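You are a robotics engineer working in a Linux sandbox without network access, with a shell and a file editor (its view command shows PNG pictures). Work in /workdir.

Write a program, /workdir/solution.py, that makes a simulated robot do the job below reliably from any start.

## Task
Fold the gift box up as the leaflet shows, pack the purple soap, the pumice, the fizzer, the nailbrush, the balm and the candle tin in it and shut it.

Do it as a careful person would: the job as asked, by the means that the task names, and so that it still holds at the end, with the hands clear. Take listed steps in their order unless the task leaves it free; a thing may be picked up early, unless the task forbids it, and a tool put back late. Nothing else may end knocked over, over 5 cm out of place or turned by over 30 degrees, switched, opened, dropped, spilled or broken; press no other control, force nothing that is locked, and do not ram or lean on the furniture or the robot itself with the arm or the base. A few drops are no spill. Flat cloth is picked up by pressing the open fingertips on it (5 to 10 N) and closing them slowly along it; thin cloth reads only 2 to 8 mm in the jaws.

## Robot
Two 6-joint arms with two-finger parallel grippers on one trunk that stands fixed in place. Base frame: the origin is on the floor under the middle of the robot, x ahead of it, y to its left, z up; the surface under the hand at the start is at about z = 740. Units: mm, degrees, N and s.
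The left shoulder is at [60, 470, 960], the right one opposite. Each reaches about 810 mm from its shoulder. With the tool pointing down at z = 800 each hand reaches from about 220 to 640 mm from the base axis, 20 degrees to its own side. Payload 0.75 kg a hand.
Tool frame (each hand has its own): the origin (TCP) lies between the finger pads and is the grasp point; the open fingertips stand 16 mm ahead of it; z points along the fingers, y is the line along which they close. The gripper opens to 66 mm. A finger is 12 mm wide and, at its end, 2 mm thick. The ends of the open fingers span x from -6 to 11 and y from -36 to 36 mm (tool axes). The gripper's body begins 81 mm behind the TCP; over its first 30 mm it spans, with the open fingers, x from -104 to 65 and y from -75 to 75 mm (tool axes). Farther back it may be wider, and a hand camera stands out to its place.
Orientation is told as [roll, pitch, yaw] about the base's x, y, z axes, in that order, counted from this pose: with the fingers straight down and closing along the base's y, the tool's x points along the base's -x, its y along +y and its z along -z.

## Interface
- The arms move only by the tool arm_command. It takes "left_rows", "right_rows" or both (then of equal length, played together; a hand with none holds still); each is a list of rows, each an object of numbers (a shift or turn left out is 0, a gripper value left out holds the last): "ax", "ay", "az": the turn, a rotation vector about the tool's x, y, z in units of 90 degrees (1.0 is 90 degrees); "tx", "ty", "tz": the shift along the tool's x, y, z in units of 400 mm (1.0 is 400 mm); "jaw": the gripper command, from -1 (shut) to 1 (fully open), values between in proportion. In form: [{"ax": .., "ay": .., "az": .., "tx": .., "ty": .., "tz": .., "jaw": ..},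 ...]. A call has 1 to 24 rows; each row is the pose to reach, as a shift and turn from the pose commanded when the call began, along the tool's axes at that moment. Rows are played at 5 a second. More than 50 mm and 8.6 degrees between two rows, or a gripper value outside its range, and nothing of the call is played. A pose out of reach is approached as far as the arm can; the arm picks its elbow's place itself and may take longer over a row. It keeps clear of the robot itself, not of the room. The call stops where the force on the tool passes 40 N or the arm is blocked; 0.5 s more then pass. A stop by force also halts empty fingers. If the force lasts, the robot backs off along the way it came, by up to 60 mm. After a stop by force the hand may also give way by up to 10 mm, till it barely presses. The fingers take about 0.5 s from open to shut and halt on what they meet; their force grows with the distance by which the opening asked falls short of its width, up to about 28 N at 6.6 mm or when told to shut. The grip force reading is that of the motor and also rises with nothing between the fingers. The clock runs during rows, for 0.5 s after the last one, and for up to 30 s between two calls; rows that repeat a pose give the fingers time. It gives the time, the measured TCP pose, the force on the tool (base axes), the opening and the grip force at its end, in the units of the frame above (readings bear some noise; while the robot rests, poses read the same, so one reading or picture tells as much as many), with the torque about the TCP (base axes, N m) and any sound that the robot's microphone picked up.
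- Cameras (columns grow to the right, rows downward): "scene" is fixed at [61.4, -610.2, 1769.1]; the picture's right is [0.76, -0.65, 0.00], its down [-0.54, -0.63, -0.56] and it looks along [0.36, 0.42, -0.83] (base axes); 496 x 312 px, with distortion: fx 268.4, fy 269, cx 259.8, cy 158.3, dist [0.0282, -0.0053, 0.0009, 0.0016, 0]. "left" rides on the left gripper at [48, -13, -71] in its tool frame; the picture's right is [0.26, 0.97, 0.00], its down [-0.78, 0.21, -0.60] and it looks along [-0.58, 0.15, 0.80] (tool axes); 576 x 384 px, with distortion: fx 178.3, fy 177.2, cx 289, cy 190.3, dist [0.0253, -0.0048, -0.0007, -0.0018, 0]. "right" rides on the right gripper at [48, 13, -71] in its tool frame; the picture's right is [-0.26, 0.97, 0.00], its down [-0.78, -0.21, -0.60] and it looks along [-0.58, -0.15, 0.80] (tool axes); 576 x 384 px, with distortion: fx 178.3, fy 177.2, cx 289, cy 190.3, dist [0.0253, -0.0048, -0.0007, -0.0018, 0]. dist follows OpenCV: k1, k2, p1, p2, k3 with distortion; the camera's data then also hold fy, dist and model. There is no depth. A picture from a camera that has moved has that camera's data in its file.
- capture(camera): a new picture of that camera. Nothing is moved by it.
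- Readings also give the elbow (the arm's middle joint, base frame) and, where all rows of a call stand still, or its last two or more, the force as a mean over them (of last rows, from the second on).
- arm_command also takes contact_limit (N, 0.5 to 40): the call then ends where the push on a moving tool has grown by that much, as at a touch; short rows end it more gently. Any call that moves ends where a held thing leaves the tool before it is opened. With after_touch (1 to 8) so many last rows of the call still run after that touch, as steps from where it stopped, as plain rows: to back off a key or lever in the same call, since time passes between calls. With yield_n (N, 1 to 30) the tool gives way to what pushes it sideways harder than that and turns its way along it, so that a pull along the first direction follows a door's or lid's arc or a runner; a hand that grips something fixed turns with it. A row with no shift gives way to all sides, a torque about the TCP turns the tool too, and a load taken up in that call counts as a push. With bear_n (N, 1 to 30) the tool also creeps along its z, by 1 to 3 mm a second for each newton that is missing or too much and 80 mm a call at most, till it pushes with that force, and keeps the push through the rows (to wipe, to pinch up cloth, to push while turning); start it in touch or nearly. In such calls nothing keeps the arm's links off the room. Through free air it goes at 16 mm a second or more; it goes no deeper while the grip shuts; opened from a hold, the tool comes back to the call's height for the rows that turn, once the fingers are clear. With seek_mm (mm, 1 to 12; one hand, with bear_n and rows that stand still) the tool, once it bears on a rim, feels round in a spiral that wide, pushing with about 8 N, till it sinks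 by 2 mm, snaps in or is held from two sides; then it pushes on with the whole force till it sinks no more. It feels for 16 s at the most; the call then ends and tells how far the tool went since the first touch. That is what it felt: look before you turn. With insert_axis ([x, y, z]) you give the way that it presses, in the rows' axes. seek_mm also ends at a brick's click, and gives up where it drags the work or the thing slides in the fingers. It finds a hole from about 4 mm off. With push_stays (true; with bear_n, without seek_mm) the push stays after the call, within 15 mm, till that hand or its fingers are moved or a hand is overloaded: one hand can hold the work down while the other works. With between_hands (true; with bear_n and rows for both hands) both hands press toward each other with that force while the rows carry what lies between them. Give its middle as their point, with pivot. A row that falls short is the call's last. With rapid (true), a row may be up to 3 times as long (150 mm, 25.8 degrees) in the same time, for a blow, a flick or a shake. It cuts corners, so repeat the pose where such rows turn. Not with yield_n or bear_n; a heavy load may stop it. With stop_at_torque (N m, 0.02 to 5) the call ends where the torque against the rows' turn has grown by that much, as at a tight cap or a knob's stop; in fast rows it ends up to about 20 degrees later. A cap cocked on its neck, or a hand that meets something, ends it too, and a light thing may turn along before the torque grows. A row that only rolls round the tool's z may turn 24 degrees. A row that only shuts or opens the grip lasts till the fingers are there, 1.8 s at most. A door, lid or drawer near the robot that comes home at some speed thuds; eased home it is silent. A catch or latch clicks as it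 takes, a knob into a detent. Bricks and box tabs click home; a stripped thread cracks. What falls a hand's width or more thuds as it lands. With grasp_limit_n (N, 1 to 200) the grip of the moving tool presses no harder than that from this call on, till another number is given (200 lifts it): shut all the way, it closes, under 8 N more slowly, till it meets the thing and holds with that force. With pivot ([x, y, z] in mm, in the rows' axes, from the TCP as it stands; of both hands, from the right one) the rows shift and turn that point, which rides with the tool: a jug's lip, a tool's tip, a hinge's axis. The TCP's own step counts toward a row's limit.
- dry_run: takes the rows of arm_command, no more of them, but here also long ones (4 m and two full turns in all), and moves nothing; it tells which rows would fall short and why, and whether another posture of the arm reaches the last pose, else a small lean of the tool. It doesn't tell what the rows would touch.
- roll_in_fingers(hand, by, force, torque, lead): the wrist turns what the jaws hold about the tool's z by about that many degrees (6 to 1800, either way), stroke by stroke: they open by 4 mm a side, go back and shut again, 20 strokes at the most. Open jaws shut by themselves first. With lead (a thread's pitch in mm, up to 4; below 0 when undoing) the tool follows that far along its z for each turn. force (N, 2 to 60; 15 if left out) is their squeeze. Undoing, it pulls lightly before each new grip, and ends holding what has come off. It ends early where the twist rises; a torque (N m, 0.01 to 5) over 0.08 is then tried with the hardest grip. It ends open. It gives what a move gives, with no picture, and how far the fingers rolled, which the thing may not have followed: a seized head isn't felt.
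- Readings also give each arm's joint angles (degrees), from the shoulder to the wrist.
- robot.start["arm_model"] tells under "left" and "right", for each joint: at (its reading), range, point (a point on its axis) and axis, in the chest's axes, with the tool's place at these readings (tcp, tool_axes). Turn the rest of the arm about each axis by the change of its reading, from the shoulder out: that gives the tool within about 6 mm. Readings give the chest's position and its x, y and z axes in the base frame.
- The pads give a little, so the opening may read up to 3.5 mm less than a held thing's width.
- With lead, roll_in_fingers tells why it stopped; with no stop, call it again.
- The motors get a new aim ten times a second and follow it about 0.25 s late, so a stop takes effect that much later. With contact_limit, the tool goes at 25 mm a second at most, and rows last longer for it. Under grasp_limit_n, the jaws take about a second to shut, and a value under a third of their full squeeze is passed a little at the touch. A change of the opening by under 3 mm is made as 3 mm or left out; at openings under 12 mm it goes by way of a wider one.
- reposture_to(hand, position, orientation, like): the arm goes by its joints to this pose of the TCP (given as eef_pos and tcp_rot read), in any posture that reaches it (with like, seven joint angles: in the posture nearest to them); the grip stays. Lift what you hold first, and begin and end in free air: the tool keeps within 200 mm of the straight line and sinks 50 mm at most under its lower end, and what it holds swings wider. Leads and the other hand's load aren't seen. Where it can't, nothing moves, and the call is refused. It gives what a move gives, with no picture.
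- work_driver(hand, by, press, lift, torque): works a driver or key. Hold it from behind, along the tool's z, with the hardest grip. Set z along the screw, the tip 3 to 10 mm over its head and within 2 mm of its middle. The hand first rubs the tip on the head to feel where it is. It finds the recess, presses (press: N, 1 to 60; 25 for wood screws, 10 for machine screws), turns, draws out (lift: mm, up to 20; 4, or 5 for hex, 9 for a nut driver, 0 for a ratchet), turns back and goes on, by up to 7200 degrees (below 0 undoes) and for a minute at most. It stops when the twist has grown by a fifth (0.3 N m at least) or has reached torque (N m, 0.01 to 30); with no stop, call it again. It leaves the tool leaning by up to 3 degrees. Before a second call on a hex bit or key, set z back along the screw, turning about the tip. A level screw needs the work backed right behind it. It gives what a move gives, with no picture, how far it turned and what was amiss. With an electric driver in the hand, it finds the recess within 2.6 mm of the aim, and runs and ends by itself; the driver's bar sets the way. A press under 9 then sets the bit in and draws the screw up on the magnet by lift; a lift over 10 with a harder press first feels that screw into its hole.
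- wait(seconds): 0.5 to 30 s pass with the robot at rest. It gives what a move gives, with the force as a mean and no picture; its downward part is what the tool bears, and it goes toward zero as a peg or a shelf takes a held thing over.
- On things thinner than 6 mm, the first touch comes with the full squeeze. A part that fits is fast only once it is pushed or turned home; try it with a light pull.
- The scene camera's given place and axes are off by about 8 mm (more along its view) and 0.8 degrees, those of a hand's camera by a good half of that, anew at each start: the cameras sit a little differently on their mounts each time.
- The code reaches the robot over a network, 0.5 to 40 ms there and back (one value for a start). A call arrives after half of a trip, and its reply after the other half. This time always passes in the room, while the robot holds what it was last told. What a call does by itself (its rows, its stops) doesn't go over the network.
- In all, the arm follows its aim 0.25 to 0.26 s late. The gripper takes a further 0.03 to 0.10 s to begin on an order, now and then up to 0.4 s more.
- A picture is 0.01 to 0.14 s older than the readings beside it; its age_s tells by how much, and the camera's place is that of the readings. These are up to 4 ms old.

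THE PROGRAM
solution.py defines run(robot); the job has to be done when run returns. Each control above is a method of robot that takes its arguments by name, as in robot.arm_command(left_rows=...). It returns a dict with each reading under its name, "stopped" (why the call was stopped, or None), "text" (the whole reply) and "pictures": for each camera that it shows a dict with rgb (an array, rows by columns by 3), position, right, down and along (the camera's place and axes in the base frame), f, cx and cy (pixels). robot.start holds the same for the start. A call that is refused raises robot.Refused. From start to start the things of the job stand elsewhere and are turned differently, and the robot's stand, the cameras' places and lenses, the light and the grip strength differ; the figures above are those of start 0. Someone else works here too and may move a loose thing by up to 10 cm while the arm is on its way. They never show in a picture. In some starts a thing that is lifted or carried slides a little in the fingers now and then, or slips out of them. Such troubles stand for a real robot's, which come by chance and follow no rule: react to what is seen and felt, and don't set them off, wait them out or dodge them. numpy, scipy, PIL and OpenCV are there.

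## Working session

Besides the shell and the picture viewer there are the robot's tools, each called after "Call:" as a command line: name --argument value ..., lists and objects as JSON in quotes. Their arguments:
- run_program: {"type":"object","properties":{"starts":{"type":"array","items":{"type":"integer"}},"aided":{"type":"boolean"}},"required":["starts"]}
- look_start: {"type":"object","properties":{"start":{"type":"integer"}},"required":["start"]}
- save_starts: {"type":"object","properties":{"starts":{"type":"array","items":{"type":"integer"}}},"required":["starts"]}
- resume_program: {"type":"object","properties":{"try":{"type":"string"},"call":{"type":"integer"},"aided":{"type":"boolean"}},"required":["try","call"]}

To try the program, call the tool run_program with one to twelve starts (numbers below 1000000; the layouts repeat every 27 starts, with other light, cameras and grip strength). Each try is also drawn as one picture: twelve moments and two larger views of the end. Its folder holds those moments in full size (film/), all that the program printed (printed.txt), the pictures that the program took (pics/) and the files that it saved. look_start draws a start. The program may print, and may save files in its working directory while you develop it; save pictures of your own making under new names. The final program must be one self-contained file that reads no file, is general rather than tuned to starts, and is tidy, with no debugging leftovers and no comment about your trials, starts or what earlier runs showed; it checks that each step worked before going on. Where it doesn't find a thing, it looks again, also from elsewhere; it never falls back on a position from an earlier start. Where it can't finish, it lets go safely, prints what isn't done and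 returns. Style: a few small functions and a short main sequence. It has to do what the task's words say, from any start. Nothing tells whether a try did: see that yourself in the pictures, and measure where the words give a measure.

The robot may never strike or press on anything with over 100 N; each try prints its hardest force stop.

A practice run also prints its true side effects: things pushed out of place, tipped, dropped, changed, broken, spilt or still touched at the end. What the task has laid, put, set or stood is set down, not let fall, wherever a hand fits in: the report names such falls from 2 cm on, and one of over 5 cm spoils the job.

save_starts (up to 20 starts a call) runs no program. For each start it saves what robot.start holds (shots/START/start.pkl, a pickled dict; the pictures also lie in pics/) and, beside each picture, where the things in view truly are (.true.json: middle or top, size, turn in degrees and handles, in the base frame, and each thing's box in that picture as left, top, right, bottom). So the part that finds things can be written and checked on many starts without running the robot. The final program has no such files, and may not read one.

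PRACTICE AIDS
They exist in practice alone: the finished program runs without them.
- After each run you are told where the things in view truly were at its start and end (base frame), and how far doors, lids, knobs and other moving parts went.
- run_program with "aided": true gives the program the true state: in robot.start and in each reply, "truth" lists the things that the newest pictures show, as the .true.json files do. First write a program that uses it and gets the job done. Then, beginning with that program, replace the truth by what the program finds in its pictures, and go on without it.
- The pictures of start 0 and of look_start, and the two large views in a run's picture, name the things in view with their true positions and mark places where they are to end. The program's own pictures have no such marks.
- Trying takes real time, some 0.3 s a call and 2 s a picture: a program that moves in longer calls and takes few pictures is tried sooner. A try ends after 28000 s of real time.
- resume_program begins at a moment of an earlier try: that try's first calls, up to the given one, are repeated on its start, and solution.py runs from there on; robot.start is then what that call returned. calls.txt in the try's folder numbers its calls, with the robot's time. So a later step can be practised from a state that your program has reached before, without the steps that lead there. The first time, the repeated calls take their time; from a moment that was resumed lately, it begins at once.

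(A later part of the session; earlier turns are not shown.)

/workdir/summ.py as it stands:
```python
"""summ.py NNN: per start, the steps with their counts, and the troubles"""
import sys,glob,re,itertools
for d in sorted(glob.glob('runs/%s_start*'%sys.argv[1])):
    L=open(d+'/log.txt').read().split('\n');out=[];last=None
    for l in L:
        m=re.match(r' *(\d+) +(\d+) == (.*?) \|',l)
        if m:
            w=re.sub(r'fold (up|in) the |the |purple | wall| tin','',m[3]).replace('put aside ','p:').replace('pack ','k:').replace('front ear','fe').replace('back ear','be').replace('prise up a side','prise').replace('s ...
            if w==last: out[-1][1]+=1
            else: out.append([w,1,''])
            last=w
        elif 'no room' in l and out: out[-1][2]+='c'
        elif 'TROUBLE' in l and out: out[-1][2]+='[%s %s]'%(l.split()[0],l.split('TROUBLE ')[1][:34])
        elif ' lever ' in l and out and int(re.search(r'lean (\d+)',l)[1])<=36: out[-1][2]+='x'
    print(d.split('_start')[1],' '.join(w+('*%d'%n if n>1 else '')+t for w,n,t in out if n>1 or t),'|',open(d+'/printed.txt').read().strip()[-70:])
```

Call:
run_program --starts '[439,440,441,442,443,444,445,446,447,448,449,450]' --aided true

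```text
start 439: the program ran to its end; ended at 1274 s after 758 calls; force stops 0; side effects: none; picture: runs/100_start439/film.png
truly, at the start (base frame, mm): gift box middle [428.0, -164.0, 741.0], turned 18.0 degrees; purple soap middle [298.0, 465.0, 750.0], turned -95.0 degrees; gift box inside top [427.0, -163.0, 743.0], turned 18.0 degrees; pumice middle [579.0, 394.0, 750.0], turned 138.0 degrees; fizzer middle [444.0, -496.0, 749.0], turned 43.0 degrees; nailbrush middle [625.0, -357.0, 751.0], turned -171.0 degrees; balm middle [571.0, 205.0, 749.0], turned -53.0 degrees; candle tin middle [296.0, -430.0, 749.0], turned 162.0 degrees; gift box left lid wing middle [257.0, 24.0, 741.0], turned to 0.0 degrees (shut 90.0, open 0.0); gift box left side middle [322.0, -200.0, 741.0], turned to 0.0 degrees (shut 90.0, open 0.0); gift box lid middle [355.0, 53.0, 741.0], turned to 0.0 degrees (shut 90.0, open 0.0); gift box lid flap middle [321.0, 155.0, 741.0], turned to 0.0 degrees (shut 90.0, open 0.0); gift box left back ear middle [285.0, -89.0, 741.0], turned to 0.0 degrees (shut 90.0, open 0.0); gift box left front ear middle [359.0, -311.0, 741.0], turned to -0.0 degrees (shut 90.0, open 0.0); gift box right lid wing middle [451.0, 89.0, 741.0], turned to 0.0 degrees (shut 90.0, open 0.0); gift box back wall middle [391.0, -53.0, 741.0], turned to -0.0 degrees (shut 90.0, open 0.0)
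truly, at the end (base frame, mm): gift box middle [425.0, 1.0, 741.0], turned -10.0 degrees; gift box wall top middle [409.0, -86.0, 793.0], turned to 88.5 degrees (shut 90.0, open 0.0); gift box back wall middle [442.0, 92.0, 767.0], turned to 88.3 degrees (shut 90.0, open 0.0); gift box front wall middle [409.0, -89.0, 767.0], turned to 89.4 degrees (shut 90.0, open 0.0); gift box inner wall middle [410.0, -82.0, 768.0], turned to 90.7 degrees (shut 90.0, open 0.0)
truly, parts that move: gift box left lid wing turns from 90 (shut) to 0 (open) degrees: 0 at the start, 0 to 152.9 on the way, 88.8 at the end; gift box left side turns from 90 (shut) to 0 (open) degrees: 0 at the start, 0 to 153.3 on the way, 89.2 at the end; gift box lid turns from 90 (shut) to 0 (open) degrees: 0 at the start, -7.1 to 93.8 on the way, 93.8 at the end; gift box lid flap turns from 90 (shut) to 0 (open) degrees: 0 at the start, -20.1 to 140.5 on the way, 86.1 at the end; gift box left back ear turns from 90 (shut) to 0 (open) degrees: 0 at the start, -44.5 to 153 on the way, 90 at the end; gift box left front ear turns from 90 (shut) to 0 (open) degrees: -0 at the start, -44.2 to 152.9 on the way, 89.6 at the end; gift box right lid wing turns from 90 (shut) to 0 (open) degrees: 0 at the start, 0 to 148 on the way, 88 at the end; gift box back wall turns from 90 (shut) to 0 (open) degrees: -0 at the start, -0.8 to 88.3 on the way, 88.3 at the end
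DONE t=1274 cpu=50

start 440: the program ran to its end; ended at 1289 s after 760 calls; force stops 0; side effects: none; picture: runs/100_start440/film.png
truly, at the start (base frame, mm): gift box middle [459.0, -48.0, 741.0], turned 27.0 degrees; purple soap middle [461.0, 441.0, 750.0], turned 102.0 degrees; gift box inside top [458.0, -46.0, 743.0], turned 27.0 degrees; pumice middle [591.0, 338.0, 750.0], turned -29.0 degrees; fizzer middle [519.0, -495.0, 749.0], turned 116.0 degrees; nailbrush middle [466.0, -408.0, 751.0], turned -141.0 degrees; balm middle [655.0, 230.0, 749.0], turned 14.0 degrees; candle tin middle [591.0, -310.0, 749.0], turned -25.0 degrees; gift box left front ear middle [412.0, -203.0, 741.0], turned to -0.0 degrees (shut 90.0, open 0.0); gift box left side middle [359.0, -98.0, 741.0], turned to 0.0 degrees (shut 90.0, open 0.0); gift box front wall middle [512.0, -153.0, 741.0], turned to -0.0 degrees (shut 90.0, open 0.0); gift box wall top middle [525.0, -179.0, 741.0], turned to -0.0 degrees (shut 90.0, open 0.0); gift box inner wall middle [537.0, -204.0, 741.0], turned to -0.0 degrees (shut 90.0, open 0.0); gift box left lid wing middle [264.0, 114.0, 741.0], turned to 0.0 degrees (shut 90.0, open 0.0); gift box left back ear middle [307.0, 6.0, 741.0], turned to 0.0 degrees (shut 90.0, open 0.0); gift box lid middle [357.0, 157.0, 741.0], turned to -0.0 degrees (shut 90.0, open 0.0)
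truly, at the end (base frame, mm): gift box middle [384.0, -165.0, 741.0], turned 7.0 degrees; purple soap middle [371.0, -105.0, 753.0], turned 97.0 degrees; gift box inside top [384.0, -163.0, 743.0], turned 7.0 degrees; pumice middle [429.0, -102.0, 753.0], turned 90.0 degrees; fizzer middle [427.0, -167.0, 752.0], turned -125.0 degrees; nailbrush middle [391.0, -185.0, 754.0], turned -83.0 degrees; balm middle [327.0, -99.0, 752.0], turned -33.0 degrees; candle tin middle [320.0, -143.0, 752.0], turned 14.0 degrees; gift box wall top middle [399.0, -286.0, 785.0], turned to 51.5 degrees (shut 90.0, open 0.0); gift box inner wall middle [396.0, -262.0, 795.0], turned to 61.7 degrees (shut 90.0, open 0.0); gift box lid flap middle [366.0, -20.0, 955.0], turned to 75.1 degrees (shut 90.0, open 0.0); gift box right side middle [472.0, -154.0, 767.0], turned to 86.8 degrees (shut 90.0, open 0.0); gift box right lid wing middle [451.0, -27.0, 868.0], turned to 86.8 degrees (shut 90.0, open 0.0); gift box lid middle [366.0, -19.0, 861.0], turned to 35.8 degrees (shut 90.0, open 0.0); gift box left back ear middle [313.0, -80.0, 769.0], turned to 81.7 degrees (shut 90.0, open 0.0); gift box right back ear middle [432.0, -66.0, 769.0], turned to 83.0 degrees (shut 90.0, open 0.0)
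truly, parts that move: gift box left front ear turns from 90 (shut) to 0 (open) degrees: -0 at the start, -41.5 to 154.5 on the way, 87.8 at the end; gift box left side turns from 90 (shut) to 0 (open) degrees: 0 at the start, 0 to 152.5 on the way, 85.6 at the end; gift box front wall turns from 90 (shut) to 0 (open) degrees: -0 at the start, -0.2 to 90.6 on the way, 51.1 at the end; gift box wall top turns from 90 (shut) to 0 (open) degrees: -0 at the start, -0.1 to 88.9 on the way, 51.5 at the end; gift box inner wall turns from 90 (shut) to 0 (open) degrees: -0 at the start, -0.1 to 133.8 on the way, 61.7 at the end; gift box left lid wing turns from 90 (shut) to 0 (open) degrees: 0 at the start, 0 to 153.1 on the way, 88.9 at the end; gift box left back ear turns from 90 (shut) to 0 (open) degrees: 0 at the start, -41.9 to 152.2 on the way, 81.7 at the end; gift box lid turns from 90 (shut) to 0 (open) degrees: -0 at the start, -5.6 to 77.1 on the way, 35.8 at the end
FAILED at shut the lid : Trouble('the box is not to be seen') t=1289 cpu=67

start 441: the program ran to its end; ended at 1325 s after 765 calls; force stops 0; side effects: none; picture: runs/100_start441/film.png
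truly, at the start (base frame, mm): gift box middle [394.0, 148.0, 741.0], turned 150.0 degrees; purple soap middle [615.0, 486.0, 750.0], turned -102.0 degrees; gift box inside top [393.0, 146.0, 743.0], turned 150.0 degrees; pumice middle [519.0, 473.0, 750.0], turned -13.0 degrees; fizzer middle [464.0, -285.0, 749.0], turned 152.0 degrees; nailbrush middle [241.0, -308.0, 751.0], turned -153.0 degrees; balm middle [713.0, 289.0, 749.0], turned -41.0 degrees; candle tin middle [337.0, -308.0, 749.0], turned -41.0 degrees; gift box left lid wing middle [368.0, -105.0, 741.0], turned to 0.0 degrees (shut 90.0, open 0.0); gift box lid middle [281.0, -52.0, 741.0], turned to 0.0 degrees (shut 90.0, open 0.0); gift box left back ear middle [433.0, -9.0, 741.0], turned to 0.0 degrees (shut 90.0, open 0.0); gift box back wall middle [336.0, 46.0, 741.0], turned to -0.0 degrees (shut 90.0, open 0.0); gift box lid flap middle [228.0, -145.0, 741.0], turned to 0.0 degrees (shut 90.0, open 0.0); gift box right front ear middle [354.0, 305.0, 741.0], turned to -0.0 degrees (shut 90.0, open 0.0); gift box front wall middle [451.0, 250.0, 741.0], turned to -0.0 degrees (shut 90.0, open 0.0); gift box wall top middle [466.0, 275.0, 741.0], turned to -0.0 degrees (shut 90.0, open 0.0)
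truly, at the end (base frame, mm): gift box inside top [404.0, -9.0, 743.0], turned -171.0 degrees; gift box wall top middle [390.0, 80.0, 793.0], turned to 88.3 degrees (shut 90.0, open 0.0); gift box back wall middle [419.0, -98.0, 767.0], turned to 89.0 degrees (shut 90.0, open 0.0); gift box front wall middle [389.0, 83.0, 767.0], turned to 89.4 degrees (shut 90.0, open 0.0); gift box inner wall middle [391.0, 76.0, 768.0], turned to 90.9 degrees (shut 90.0, open 0.0)
truly, parts that move: gift box left lid wing turns from 90 (shut) to 0 (open) degrees: 0 at the start, 0 to 146.5 on the way, 88 at the end; gift box lid turns from 90 (shut) to 0 (open) degrees: 0 at the start, -8.3 to 93.3 on the way, 93.2 at the end; gift box left back ear turns from 90 (shut) to 0 (open) degrees: 0 at the start, -32.2 to 153.3 on the way, 89.6 at the end; gift box back wall turns from 90 (shut) to 0 (open) degrees: -0 at the start, -0.8 to 89 on the way, 89 at the end; gift box lid flap turns from 90 (shut) to 0 (open) degrees: 0 at the start, -19.3 to 141.1 on the way, 86.8 at the end; gift box right front ear turns from 90 (shut) to 0 (open) degrees: -0 at the start, -43.3 to 153.4 on the way, 89.6 at the end; gift box front wall turns from 90 (shut) to 0 (open) degrees: -0 at the start, -0.2 to 90.6 on the way, 89.4 at the end; gift box wall top turns from 90 (shut) to 0 (open) degrees: -0 at the start, -0.2 to 90.3 on the way, 88.3 at the end
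DONE t=1326 cpu=55

start 442: the program ran to its end; ended at 1295 s after 759 calls; force stops 0; side effects: none; picture: runs/100_start442/film.png
truly, at the start (base frame, mm): gift box middle [456.0, -89.0, 741.0], turned 8.0 degrees; purple soap middle [501.0, 372.0, 750.0], turned -156.0 degrees; gift box inside top [456.0, -87.0, 743.0], turned 8.0 degrees; pumice middle [488.0, 516.0, 750.0], turned 12.0 degrees; fizzer middle [604.0, -409.0, 749.0], turned 9.0 degrees; nailbrush middle [362.0, -338.0, 751.0], turned 94.0 degrees; balm middle [638.0, 374.0, 749.0], turned 152.0 degrees; candle tin middle [643.0, -306.0, 749.0], turned -129.0 degrees; gift box lid middle [425.0, 138.0, 741.0], turned to 0.0 degrees (shut 90.0, open 0.0); gift box lid flap middle [411.0, 245.0, 741.0], turned to 0.0 degrees (shut 90.0, open 0.0); gift box left lid wing middle [324.0, 128.0, 741.0], turned to 0.0 degrees (shut 90.0, open 0.0); gift box left side middle [345.0, -104.0, 741.0], turned to 0.0 degrees (shut 90.0, open 0.0); gift box right lid wing middle [526.0, 155.0, 741.0], turned to 0.0 degrees (shut 90.0, open 0.0); gift box left front ear middle [361.0, -221.0, 741.0], turned to -0.0 degrees (shut 90.0, open 0.0); gift box back wall middle [441.0, 27.0, 741.0], turned to -0.0 degrees (shut 90.0, open 0.0); gift box left back ear middle [330.0, 12.0, 741.0], turned to 0.0 degrees (shut 90.0, open 0.0)
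truly, at the end (base frame, mm): gift box inside top [416.0, 3.0, 743.0], turned -10.0 degrees; gift box wall top middle [400.0, -86.0, 793.0], turned to 85.8 degrees (shut 90.0, open 0.0); gift box back wall middle [431.0, 93.0, 767.0], turned to 87.8 degrees (shut 90.0, open 0.0); gift box front wall middle [400.0, -89.0, 767.0], turned to 89.5 degrees (shut 90.0, open 0.0); gift box inner wall middle [401.0, -82.0, 768.0], turned to 93.4 degrees (shut 90.0, open 0.0)
truly, parts that move: gift box lid turns from 90 (shut) to 0 (open) degrees: 0 at the start, -6.1 to 94.3 on the way, 94.3 at the end; gift box lid flap turns from 90 (shut) to 0 (open) degrees: 0 at the start, -20.2 to 141.2 on the way, 85.5 at the end; gift box left lid wing turns from 90 (shut) to 0 (open) degrees: 0 at the start, 0 to 153.4 on the way, 89.2 at the end; gift box left side turns from 90 (shut) to 0 (open) degrees: 0 at the start, 0 to 152.8 on the way, 89.1 at the end; gift box right lid wing turns from 90 (shut) to 0 (open) degrees: 0 at the start, -0.2 to 149.1 on the way, 88 at the end; gift box left front ear turns from 90 (shut) to 0 (open) degrees: -0 at the start, -42.4 to 153.3 on the way, 89.6 at the end; gift box back wall turns from 90 (shut) to 0 (open) degrees: -0 at the start, -1 to 87.8 on the way, 87.8 at the end; gift box left back ear turns from 90 (shut) to 0 (open) degrees: 0 at the start, -42.8 to 152.7 on the way, 89.5 at the end
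DONE t=1295 cpu=52

start 443: the program ran to its end; ended at 1316 s after 754 calls; force stops 0; side effects: none; picture: runs/100_start443/film.png
truly, at the start (base frame, mm): gift box middle [379.0, -15.0, 741.0], turned 14.0 degrees; purple soap middle [478.0, 469.0, 750.0], turned -74.0 degrees; gift box inside top [378.0, -13.0, 743.0], turned 14.0 degrees; pumice middle [694.0, 397.0, 750.0], turned 35.0 degrees; nailbrush middle [495.0, -306.0, 751.0], turned 41.0 degrees; balm middle [311.0, 454.0, 749.0], turned 6.0 degrees; candle tin middle [368.0, -520.0, 749.0], turned 79.0 degrees; gift box back wall middle [350.0, 99.0, 741.0], turned to -0.0 degrees (shut 90.0, open 0.0); gift box lid middle [322.0, 207.0, 741.0], turned to 0.0 degrees (shut 90.0, open 0.0); gift box left back ear middle [241.0, 71.0, 741.0], turned to 0.0 degrees (shut 90.0, open 0.0); gift box left front ear middle [299.0, -156.0, 741.0], turned to -0.0 degrees (shut 90.0, open 0.0); gift box left lid wing middle [223.0, 186.0, 741.0], turned to 0.0 degrees (shut 90.0, open 0.0); gift box right back ear middle [459.0, 126.0, 741.0], turned to 0.0 degrees (shut 90.0, open 0.0); gift box front wall middle [408.0, -128.0, 741.0], turned to -0.0 degrees (shut 90.0, open 0.0); gift box wall top middle [415.0, -156.0, 741.0], turned to -0.0 degrees (shut 90.0, open 0.0); gift box left side middle [270.0, -42.0, 741.0], turned to 0.0 degrees (shut 90.0, open 0.0)
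truly, at the end (base frame, mm): gift box inside top [405.0, 2.0, 743.0], turned -11.0 degrees; gift box wall top middle [388.0, -87.0, 793.0], turned to 85.9 degrees (shut 90.0, open 0.0); gift box back wall middle [422.0, 91.0, 767.0], turned to 88.2 degrees (shut 90.0, open 0.0); gift box front wall middle [387.0, -90.0, 767.0], turned to 89.5 degrees (shut 90.0, open 0.0); gift box inner wall middle [389.0, -83.0, 768.0], turned to 93.3 degrees (shut 90.0, open 0.0)
truly, parts that move: gift box back wall turns from 90 (shut) to 0 (open) degrees: -0 at the start, -0.7 to 88.2 on the way, 88.2 at the end; gift box lid turns from 90 (shut) to 0 (open) degrees: 0 at the start, -5.7 to 93.9 on the way, 93.9 at the end; gift box left back ear turns from 90 (shut) to 0 (open) degrees: 0 at the start, -44.3 to 152.5 on the way, 89.7 at the end; gift box left front ear turns from 90 (shut) to 0 (open) degrees: -0 at the start, -43.9 to 154 on the way, 89.6 at the end; gift box left lid wing turns from 90 (shut) to 0 (open) degrees: 0 at the start, 0 to 152.4 on the way, 88.7 at the end; gift box right back ear turns from 90 (shut) to 0 (open) degrees: 0 at the start, -32.5 to 154.8 on the way, 90 at the end; gift box front wall turns from 90 (shut) to 0 (open) degrees: -0 at the start, -0.3 to 90.6 on the way, 89.5 at the end; gift box wall top turns from 90 (shut) to 0 (open) degrees: -0 at the start, -0.1 to 86.4 on the way, 85.9 at the end
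DONE t=1316 cpu=48

start 444: the program ran to its end; ended at 1264 s after 737 calls; force stops 0; side effects: none; picture: runs/100_start444/film.png
truly, at the start (base frame, mm): gift box middle [421.0, -205.0, 741.0], turned 5.0 degrees; purple soap middle [631.0, 183.0, 750.0], turned 120.0 degrees; gift box inside top [421.0, -204.0, 743.0], turned 5.0 degrees; pumice middle [346.0, 228.0, 750.0], turned -105.0 degrees; fizzer middle [316.0, -410.0, 749.0], turned 91.0 degrees; nailbrush middle [387.0, -510.0, 751.0], turned -133.0 degrees; balm middle [587.0, 279.0, 749.0], turned -103.0 degrees; candle tin middle [580.0, -466.0, 749.0], turned 105.0 degrees; gift box lid middle [400.0, 23.0, 741.0], turned to 0.0 degrees (shut 90.0, open 0.0); gift box left lid wing middle [298.0, 17.0, 741.0], turned to 0.0 degrees (shut 90.0, open 0.0); gift box lid flap middle [389.0, 130.0, 741.0], turned to 0.0 degrees (shut 90.0, open 0.0); gift box wall top middle [435.0, -351.0, 741.0], turned to -0.0 degrees (shut 90.0, open 0.0); gift box inner wall middle [438.0, -379.0, 741.0], turned to 0.0 degrees (shut 90.0, open 0.0); gift box front wall middle [432.0, -322.0, 741.0], turned to -0.0 degrees (shut 90.0, open 0.0); gift box back wall middle [410.0, -89.0, 741.0], turned to -0.0 degrees (shut 90.0, open 0.0); gift box left back ear middle [299.0, -100.0, 741.0], turned to 0.0 degrees (shut 90.0, open 0.0)
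truly, at the end (base frame, mm): gift box wall top middle [393.0, -87.0, 793.0], turned to 88.1 degrees (shut 90.0, open 0.0); gift box back wall middle [422.0, 92.0, 767.0], turned to 87.9 degrees (shut 90.0, open 0.0); gift box front wall middle [392.0, -90.0, 767.0], turned to 89.4 degrees (shut 90.0, open 0.0); gift box inner wall middle [393.0, -83.0, 768.0], turned to 91.1 degrees (shut 90.0, open 0.0)
truly, parts that move: gift box lid turns from 90 (shut) to 0 (open) degrees: 0 at the start, -7.5 to 94.3 on the way, 94.3 at the end; gift box left lid wing turns from 90 (shut) to 0 (open) degrees: 0 at the start, 0 to 154.3 on the way, 89.6 at the end; gift box lid flap turns from 90 (shut) to 0 (open) degrees: 0 at the start, -20 to 140.7 on the way, 85.5 at the end; gift box wall top turns from 90 (shut) to 0 (open) degrees: -0 at the start, -0.1 to 89.7 on the way, 88.1 at the end; gift box inner wall turns from 90 (shut) to 0 (open) degrees: 0 at the start, -0.1 to 137.2 on the way, 91.1 at the end; gift box front wall turns from 90 (shut) to 0 (open) degrees: -0 at the start, -0.2 to 90.6 on the way, 89.4 at the end; gift box back wall turns from 90 (shut) to 0 (open) degrees: -0 at the start, -0.9 to 87.9 on the way, 87.9 at the end; gift box left back ear turns from 90 (shut) to 0 (open) degrees: 0 at the start, -47.4 to 152.1 on the way, 89.5 at the end
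DONE t=1264 cpu=52

start 445: the program ran to its end; ended at 1324 s after 781 calls; force stops 0; side effects: none; picture: runs/100_start445/film.png
truly, at the start (base frame, mm): gift box middle [441.0, 19.0, 741.0], turned 15.0 degrees; purple soap middle [706.0, 400.0, 750.0], turned -115.0 degrees; gift box inside top [440.0, 21.0, 743.0], turned 15.0 degrees; pumice middle [445.0, 433.0, 750.0], turned -151.0 degrees; fizzer middle [413.0, -413.0, 749.0], turned -7.0 degrees; nailbrush middle [642.0, -280.0, 751.0], turned -46.0 degrees; balm middle [546.0, 353.0, 749.0], turned 1.0 degrees; candle tin middle [546.0, -275.0, 749.0], turned 4.0 degrees; gift box left back ear middle [302.0, 102.0, 741.0], turned to 0.0 degrees (shut 90.0, open 0.0); gift box left lid wing middle [281.0, 217.0, 741.0], turned to 0.0 degrees (shut 90.0, open 0.0); gift box back wall middle [410.0, 132.0, 741.0], turned to -0.0 degrees (shut 90.0, open 0.0); gift box lid middle [381.0, 240.0, 741.0], turned to 0.0 degrees (shut 90.0, open 0.0); gift box left side middle [333.0, -10.0, 741.0], turned to 0.0 degrees (shut 90.0, open 0.0); gift box right back ear middle [518.0, 161.0, 741.0], turned to 0.0 degrees (shut 90.0, open 0.0); gift box right lid wing middle [478.0, 270.0, 741.0], turned to 0.0 degrees (shut 90.0, open 0.0); gift box lid flap middle [353.0, 344.0, 741.0], turned to 0.0 degrees (shut 90.0, open 0.0)
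truly, at the end (base frame, mm): gift box inside top [406.0, 8.0, 743.0], turned -11.0 degrees; gift box wall top middle [389.0, -81.0, 793.0], turned to 89.1 degrees (shut 90.0, open 0.0); gift box back wall middle [423.0, 97.0, 767.0], turned to 87.7 degrees (shut 90.0, open 0.0); gift box front wall middle [388.0, -84.0, 767.0], turned to 89.4 degrees (shut 90.0, open 0.0)
truly, parts that move: gift box left back ear turns from 90 (shut) to 0 (open) degrees: 0 at the start, -49.6 to 153.5 on the way, 89.5 at the end; gift box left lid wing turns from 90 (shut) to 0 (open) degrees: 0 at the start, 0 to 154 on the way, 89.3 at the end; gift box back wall turns from 90 (shut) to 0 (open) degrees: -0 at the start, -0.5 to 87.7 on the way, 87.7 at the end; gift box lid turns from 90 (shut) to 0 (open) degrees: 0 at the start, -7.3 to 94.5 on the way, 94.5 at the end; gift box left side turns from 90 (shut) to 0 (open) degrees: 0 at the start, 0 to 154.8 on the way, 89.3 at the end; gift box right back ear turns from 90 (shut) to 0 (open) degrees: 0 at the start, -31.6 to 153.8 on the way, 88.7 at the end; gift box right lid wing turns from 90 (shut) to 0 (open) degrees: 0 at the start, 0 to 147.8 on the way, 88 at the end; gift box lid flap turns from 90 (shut) to 0 (open) degrees: 0 at the start, -20.3 to 140.5 on the way, 85.3 at the end
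DONE t=1324 cpu=54

start 446: the program ran to its end; ended at 1317 s after 767 calls; force stops 0; side effects: none; picture: runs/100_start446/film.png
truly, at the start (base frame, mm): gift box middle [427.0, -56.0, 741.0], turned 8.0 degrees; purple soap middle [297.0, 384.0, 750.0], turned 118.0 degrees; gift box inside top [427.0, -54.0, 743.0], turned 8.0 degrees; pumice middle [411.0, 369.0, 750.0], turned -48.0 degrees; fizzer middle [341.0, -481.0, 749.0], turned -84.0 degrees; nailbrush middle [382.0, -339.0, 751.0], turned 42.0 degrees; balm middle [575.0, 379.0, 749.0], turned -65.0 degrees; candle tin middle [643.0, -281.0, 749.0], turned -161.0 degrees; gift box lid middle [393.0, 171.0, 741.0], turned to 0.0 degrees (shut 90.0, open 0.0); gift box left lid wing middle [292.0, 159.0, 741.0], turned to 0.0 degrees (shut 90.0, open 0.0); gift box left side middle [316.0, -73.0, 741.0], turned to 0.0 degrees (shut 90.0, open 0.0); gift box left front ear middle [333.0, -189.0, 741.0], turned to -0.0 degrees (shut 90.0, open 0.0); gift box lid flap middle [377.0, 277.0, 741.0], turned to 0.0 degrees (shut 90.0, open 0.0); gift box back wall middle [410.0, 60.0, 741.0], turned to -0.0 degrees (shut 90.0, open 0.0); gift box right lid wing middle [494.0, 189.0, 741.0], turned to 0.0 degrees (shut 90.0, open 0.0); gift box front wall middle [444.0, -172.0, 741.0], turned to -0.0 degrees (shut 90.0, open 0.0)
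truly, at the end (base frame, mm): gift box inside top [404.0, -1.0, 743.0], turned -10.0 degrees; gift box wall top middle [389.0, -90.0, 793.0], turned to 90.0 degrees (shut 90.0, open 0.0); gift box front wall middle [388.0, -94.0, 767.0], turned to 89.4 degrees (shut 90.0, open 0.0); gift box back wall middle [419.0, 88.0, 767.0], turned to 88.4 degrees (shut 90.0, open 0.0); gift box inner wall middle [389.0, -87.0, 767.0], turned to 89.2 degrees (shut 90.0, open 0.0)
truly, parts that move: gift box lid turns from 90 (shut) to 0 (open) degrees: 0 at the start, -7.7 to 94.1 on the way, 93.8 at the end; gift box left lid wing turns from 90 (shut) to 0 (open) degrees: 0 at the start, 0 to 156.3 on the way, 89.3 at the end; gift box left side turns from 90 (shut) to 0 (open) degrees: 0 at the start, 0 to 153.6 on the way, 89.6 at the end; gift box left front ear turns from 90 (shut) to 0 (open) degrees: -0 at the start, -45.1 to 153.3 on the way, 89.6 at the end; gift box lid flap turns from 90 (shut) to 0 (open) degrees: 0 at the start, -23.5 to 141.3 on the way, 86.1 at the end; gift box back wall turns from 90 (shut) to 0 (open) degrees: -0 at the start, -1.7 to 88.4 on the way, 88.4 at the end; gift box right lid wing turns from 90 (shut) to 0 (open) degrees: 0 at the start, 0 to 146.5 on the way, 88 at the end; gift box front wall turns from 90 (shut) to 0 (open) degrees: -0 at the start, -0.2 to 90.6 on the way, 89.4 at the end
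DONE t=1318 cpu=57

start 447: the program ran to its end; ended at 1257 s after 739 calls; force stops 0; side effects: none; picture: runs/100_start447/film.png
truly, at the start (base frame, mm): gift box middle [419.0, -102.0, 741.0], turned 26.0 degrees; purple soap middle [576.0, 345.0, 750.0], turned 173.0 degrees; gift box inside top [419.0, -100.0, 743.0], turned 26.0 degrees; pumice middle [317.0, 396.0, 750.0], turned 165.0 degrees; fizzer middle [277.0, -380.0, 749.0], turned 94.0 degrees; nailbrush middle [384.0, -386.0, 751.0], turned -103.0 degrees; balm middle [660.0, 416.0, 749.0], turned 143.0 degrees; candle tin middle [520.0, -384.0, 749.0], turned -81.0 degrees; gift box left front ear middle [371.0, -257.0, 741.0], turned to -0.0 degrees (shut 90.0, open 0.0); gift box front wall middle [472.0, -207.0, 741.0], turned to -0.0 degrees (shut 90.0, open 0.0); gift box left side middle [319.0, -152.0, 741.0], turned to 0.0 degrees (shut 90.0, open 0.0); gift box wall top middle [484.0, -233.0, 741.0], turned to -0.0 degrees (shut 90.0, open 0.0); gift box inner wall middle [497.0, -258.0, 741.0], turned to 0.0 degrees (shut 90.0, open 0.0); gift box right front ear middle [572.0, -157.0, 741.0], turned to -0.0 degrees (shut 90.0, open 0.0); gift box left back ear middle [267.0, -47.0, 741.0], turned to 0.0 degrees (shut 90.0, open 0.0); gift box lid middle [317.0, 103.0, 741.0], turned to 0.0 degrees (shut 90.0, open 0.0)
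truly, at the end (base frame, mm): gift box wall top middle [404.0, -89.0, 793.0], turned to 86.6 degrees (shut 90.0, open 0.0); gift box front wall middle [404.0, -92.0, 767.0], turned to 89.4 degrees (shut 90.0, open 0.0); gift box back wall middle [435.0, 89.0, 767.0], turned to 88.9 degrees (shut 90.0, open 0.0); gift box inner wall middle [405.0, -85.0, 768.0], turned to 92.5 degrees (shut 90.0, open 0.0)
truly, parts that move: gift box left front ear turns from 90 (shut) to 0 (open) degrees: -0 at the start, -46 to 154.1 on the way, 89.6 at the end; gift box front wall turns from 90 (shut) to 0 (open) degrees: -0 at the start, -0.3 to 90.6 on the way, 89.4 at the end; gift box left side turns from 90 (shut) to 0 (open) degrees: 0 at the start, 0 to 153.7 on the way, 89.2 at the end; gift box wall top turns from 90 (shut) to 0 (open) degrees: -0 at the start, -0.1 to 87.7 on the way, 86.6 at the end; gift box inner wall turns from 90 (shut) to 0 (open) degrees: 0 at the start, 0 to 129.5 on the way, 92.5 at the end; gift box right front ear turns from 90 (shut) to 0 (open) degrees: -0 at the start, -30.1 to 154.7 on the way, 89.6 at the end; gift box left back ear turns from 90 (shut) to 0 (open) degrees: 0 at the start, -46.3 to 153.3 on the way, 89.5 at the end; gift box lid turns from 90 (shut) to 0 (open) degrees: 0 at the start, -6.9 to 93.1 on the way, 93.1 at the end
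DONE t=1257 cpu=45

start 448: the program ran to its end; ended at 1307 s after 740 calls; force stops 0; side effects: none; picture: runs/100_start448/film.png
truly, at the start (base frame, mm): gift box middle [425.0, -152.0, 741.0], turned 23.0 degrees; purple soap middle [484.0, 399.0, 750.0], turned -2.0 degrees; gift box inside top [424.0, -151.0, 743.0], turned 23.0 degrees; pumice middle [498.0, 288.0, 750.0], turned 104.0 degrees; fizzer middle [677.0, -356.0, 749.0], turned -52.0 degrees; nailbrush middle [473.0, -489.0, 751.0], turned -177.0 degrees; balm middle [684.0, 323.0, 749.0], turned 10.0 degrees; candle tin middle [587.0, -465.0, 749.0], turned 33.0 degrees; gift box wall top middle [481.0, -287.0, 741.0], turned to -0.0 degrees (shut 90.0, open 0.0); gift box inner wall middle [492.0, -313.0, 741.0], turned to -0.0 degrees (shut 90.0, open 0.0); gift box front wall middle [470.0, -260.0, 741.0], turned to -0.0 degrees (shut 90.0, open 0.0); gift box left front ear middle [367.0, -304.0, 741.0], turned to -0.0 degrees (shut 90.0, open 0.0); gift box right front ear middle [573.0, -217.0, 741.0], turned to -0.0 degrees (shut 90.0, open 0.0); gift box left side middle [321.0, -195.0, 741.0], turned to 0.0 degrees (shut 90.0, open 0.0); gift box right side middle [528.0, -109.0, 741.0], turned to 0.0 degrees (shut 90.0, open 0.0); gift box lid flap middle [295.0, 158.0, 741.0], turned to 0.0 degrees (shut 90.0, open 0.0)
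truly, at the end (base frame, mm): gift box wall top middle [406.0, -81.0, 793.0], turned to 88.4 degrees (shut 90.0, open 0.0); gift box front wall middle [405.0, -84.0, 767.0], turned to 89.4 degrees (shut 90.0, open 0.0); gift box back wall middle [432.0, 98.0, 767.0], turned to 88.2 degrees (shut 90.0, open 0.0); gift box inner wall middle [406.0, -77.0, 768.0], turned to 90.8 degrees (shut 90.0, open 0.0)
truly, parts that move: gift box wall top turns from 90 (shut) to 0 (open) degrees: -0 at the start, -0.1 to 89.8 on the way, 88.4 at the end; gift box inner wall turns from 90 (shut) to 0 (open) degrees: -0 at the start, -0.1 to 130.8 on the way, 90.8 at the end; gift box front wall turns from 90 (shut) to 0 (open) degrees: -0 at the start, -0.2 to 90.6 on the way, 89.4 at the end; gift box left front ear turns from 90 (shut) to 0 (open) degrees: -0 at the start, -38.7 to 153.9 on the way, 89.6 at the end; gift box right front ear turns from 90 (shut) to 0 (open) degrees: -0 at the start, -29.1 to 152.2 on the way, 89.6 at the end; gift box left side turns from 90 (shut) to 0 (open) degrees: 0 at the start, 0 to 151.6 on the way, 89.6 at the end; gift box right side turns from 90 (shut) to 0 (open) degrees: 0 at the start, 0 to 149.2 on the way, 89.2 at the end; gift box lid flap turns from 90 (shut) to 0 (open) degrees: 0 at the start, -20.3 to 140.9 on the way, 86 at the end
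DONE t=1307 cpu=48

start 449: the program ran to its end; ended at 1368 s after 796 calls; force stops 0; side effects: none; picture: runs/100_start449/film.png
truly, at the start (base frame, mm): gift box middle [491.0, 58.0, 741.0], turned 156.0 degrees; purple soap middle [338.0, 230.0, 750.0], turned -40.0 degrees; gift box inside top [490.0, 56.0, 743.0], turned 156.0 degrees; pumice middle [411.0, 473.0, 750.0], turned 34.0 degrees; fizzer middle [450.0, -383.0, 749.0], turned -104.0 degrees; nailbrush middle [687.0, -382.0, 751.0], turned -55.0 degrees; balm middle [408.0, 327.0, 749.0], turned 108.0 degrees; candle tin middle [556.0, -338.0, 749.0], turned 151.0 degrees; gift box right lid wing middle [302.0, -112.0, 741.0], turned to 0.0 degrees (shut 90.0, open 0.0); gift box lid middle [396.0, -151.0, 741.0], turned to 0.0 degrees (shut 90.0, open 0.0); gift box right back ear middle [340.0, -2.0, 741.0], turned to 0.0 degrees (shut 90.0, open 0.0); gift box back wall middle [442.0, -49.0, 741.0], turned to -0.0 degrees (shut 90.0, open 0.0); gift box lid flap middle [352.0, -249.0, 741.0], turned to 0.0 degrees (shut 90.0, open 0.0); gift box left lid wing middle [487.0, -196.0, 741.0], turned to 0.0 degrees (shut 90.0, open 0.0); gift box right side middle [388.0, 104.0, 741.0], turned to 0.0 degrees (shut 90.0, open 0.0); gift box left back ear middle [544.0, -95.0, 741.0], turned to 0.0 degrees (shut 90.0, open 0.0)
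truly, at the end (base frame, mm): gift box inside top [397.0, -13.0, 743.0], turned -170.0 degrees; gift box wall top middle [382.0, 75.0, 793.0], turned to 85.7 degrees (shut 90.0, open 0.0); gift box back wall middle [413.0, -103.0, 767.0], turned to 87.9 degrees (shut 90.0, open 0.0); gift box front wall middle [381.0, 79.0, 767.0], turned to 89.5 degrees (shut 90.0, open 0.0); gift box inner wall middle [382.0, 72.0, 768.0], turned to 93.5 degrees (shut 90.0, open 0.0)
truly, parts that move: gift box right lid wing turns from 90 (shut) to 0 (open) degrees: 0 at the start, 0 to 153.7 on the way, 89.2 at the end; gift box lid turns from 90 (shut) to 0 (open) degrees: 0 at the start, -7.8 to 94.3 on the way, 94.2 at the end; gift box right back ear turns from 90 (shut) to 0 (open) degrees: 0 at the start, -44.1 to 153.7 on the way, 89.5 at the end; gift box back wall turns from 90 (shut) to 0 (open) degrees: -0 at the start, -0.6 to 87.9 on the way, 87.9 at the end; gift box lid flap turns from 90 (shut) to 0 (open) degrees: 0 at the start, -20.2 to 141.2 on the way, 85.7 at the end; gift box left lid wing turns from 90 (shut) to 0 (open) degrees: 0 at the start, 0 to 148.4 on the way, 88 at the end; gift box right side turns from 90 (shut) to 0 (open) degrees: 0 at the start, 0 to 153.1 on the way, 89 at the end; gift box left back ear turns from 90 (shut) to 0 (open) degrees: 0 at the start, -30.7 to 153.7 on the way, 89.5 at the end
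DONE t=1368 cpu=60

start 450: the program ran to its end; ended at 1380 s after 784 calls; force stops 0; side effects: none; picture: runs/100_start450/film.png
truly, at the start (base frame, mm): gift box middle [355.0, -141.0, 741.0], turned -26.0 degrees; purple soap middle [362.0, 283.0, 750.0], turned 112.0 degrees; gift box inside top [356.0, -139.0, 743.0], turned -26.0 degrees; pumice middle [413.0, 460.0, 750.0], turned -154.0 degrees; fizzer middle [421.0, -385.0, 749.0], turned -157.0 degrees; nailbrush middle [686.0, -296.0, 751.0], turned -33.0 degrees; balm middle [444.0, 265.0, 749.0], turned 26.0 degrees; candle tin middle [540.0, -451.0, 749.0], turned -148.0 degrees; gift box right front ear middle [404.0, -296.0, 741.0], turned to -0.0 degrees (shut 90.0, open 0.0); gift box front wall middle [303.0, -246.0, 741.0], turned to -0.0 degrees (shut 90.0, open 0.0); gift box wall top middle [291.0, -272.0, 741.0], turned to -0.0 degrees (shut 90.0, open 0.0); gift box left back ear middle [307.0, 14.0, 741.0], turned to 0.0 degrees (shut 90.0, open 0.0); gift box inner wall middle [278.0, -297.0, 741.0], turned to 0.0 degrees (shut 90.0, open 0.0); gift box right side middle [456.0, -190.0, 741.0], turned to 0.0 degrees (shut 90.0, open 0.0); gift box left lid wing middle [367.0, 113.0, 741.0], turned to 0.0 degrees (shut 90.0, open 0.0); gift box left front ear middle [203.0, -196.0, 741.0], turned to -0.0 degrees (shut 90.0, open 0.0)
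truly, at the end (base frame, mm): gift box inside top [416.0, 6.0, 743.0], turned -10.0 degrees; gift box wall top middle [401.0, -83.0, 793.0], turned to 89.1 degrees (shut 90.0, open 0.0); gift box back wall middle [432.0, 95.0, 767.0], turned to 88.7 degrees (shut 90.0, open 0.0); gift box front wall middle [400.0, -86.0, 767.0], turned to 89.4 degrees (shut 90.0, open 0.0)
truly, parts that move: gift box right front ear turns from 90 (shut) to 0 (open) degrees: -0 at the start, -30.5 to 154.4 on the way, 89.6 at the end; gift box front wall turns from 90 (shut) to 0 (open) degrees: -0 at the start, -0.2 to 90.6 on the way, 89.4 at the end; gift box wall top turns from 90 (shut) to 0 (open) degrees: -0 at the start, -0 to 90.6 on the way, 89.1 at the end; gift box left back ear turns from 90 (shut) to 0 (open) degrees: 0 at the start, -46.7 to 153 on the way, 89.5 at the end; gift box inner wall turns from 90 (shut) to 0 (open) degrees: 0 at the start, 0 to 130.9 on the way, 90.1 at the end; gift box right side turns from 90 (shut) to 0 (open) degrees: 0 at the start, 0 to 149.6 on the way, 89.2 at the end; gift box left lid wing turns from 90 (shut) to 0 (open) degrees: 0 at the start, 0 to 153.7 on the way, 89.4 at the end; gift box left front ear turns from 90 (shut) to 0 (open) degrees: -0 at the start, -46.4 to 153.7 on the way, 89.6 at the end
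DONE t=1380 cpu=62
```

```bash
cd /workdir; python3 summ.py 100 2>&1 | cut -c1-220 | head -60; ls runs/100_start440; wc -l src/*.py
```

```text
439 p:pumice*2[77 the pumice is not held well] side+*3x side-*2 be+*2c roll front*2c | DONE t=1274 cpu=50
440 p:soap*2[114 the purple soap is not held well] side+*3 side-*2 be+*2c roll front*2c | D at shut the lid : Trouble('the box is not to be seen') t=1289 cpu=67
441 side-xx side+*2 side-*2 be-*2c roll front*2c wing+*2 | DONE t=1326 cpu=55
442 side+*3x side-*2 be+*2c roll front*2c | DONE t=1295 cpu=52
443 side+*2 side-*5c be+*2c roll front*2c | DONE t=1316 cpu=48
444 side+*3x side-*2 be+*2c roll front*2c | DONE t=1264 cpu=52
445 side+*3x side-*2 be+*2c roll front*2c | DONE t=1324 cpu=54
446 side+*3x side-*2 be+*2c roll front*2c | DONE t=1318 cpu=57
447 side+*3x side-*2 be+*2c roll front*2c | DONE t=1257 cpu=45
448 side+*3x side-*2 be+*2c roll front*2c | DONE t=1307 cpu=48
449 prise*2c side-x side+*2 side-*2 be-*2c roll front*2c wing+*2 | DONE t=1368 cpu=60
450 prisex side+*2 side-*2 be+*2c roll front*2c | DONE t=1380 cpu=62
calls.txt
film
film.png
log.pkl
log.txt
pics
printed.txt
solution.py
states.pkl
   88 src/a_geometry.py
  427 src/b_arm.py
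   72 src/c_box.py
  391 src/d_sight.py
  131 src/e_look.py
  525 src/f_fold.py
  210 src/g_pack.py
  163 src/h_main.py
 2007 total
```

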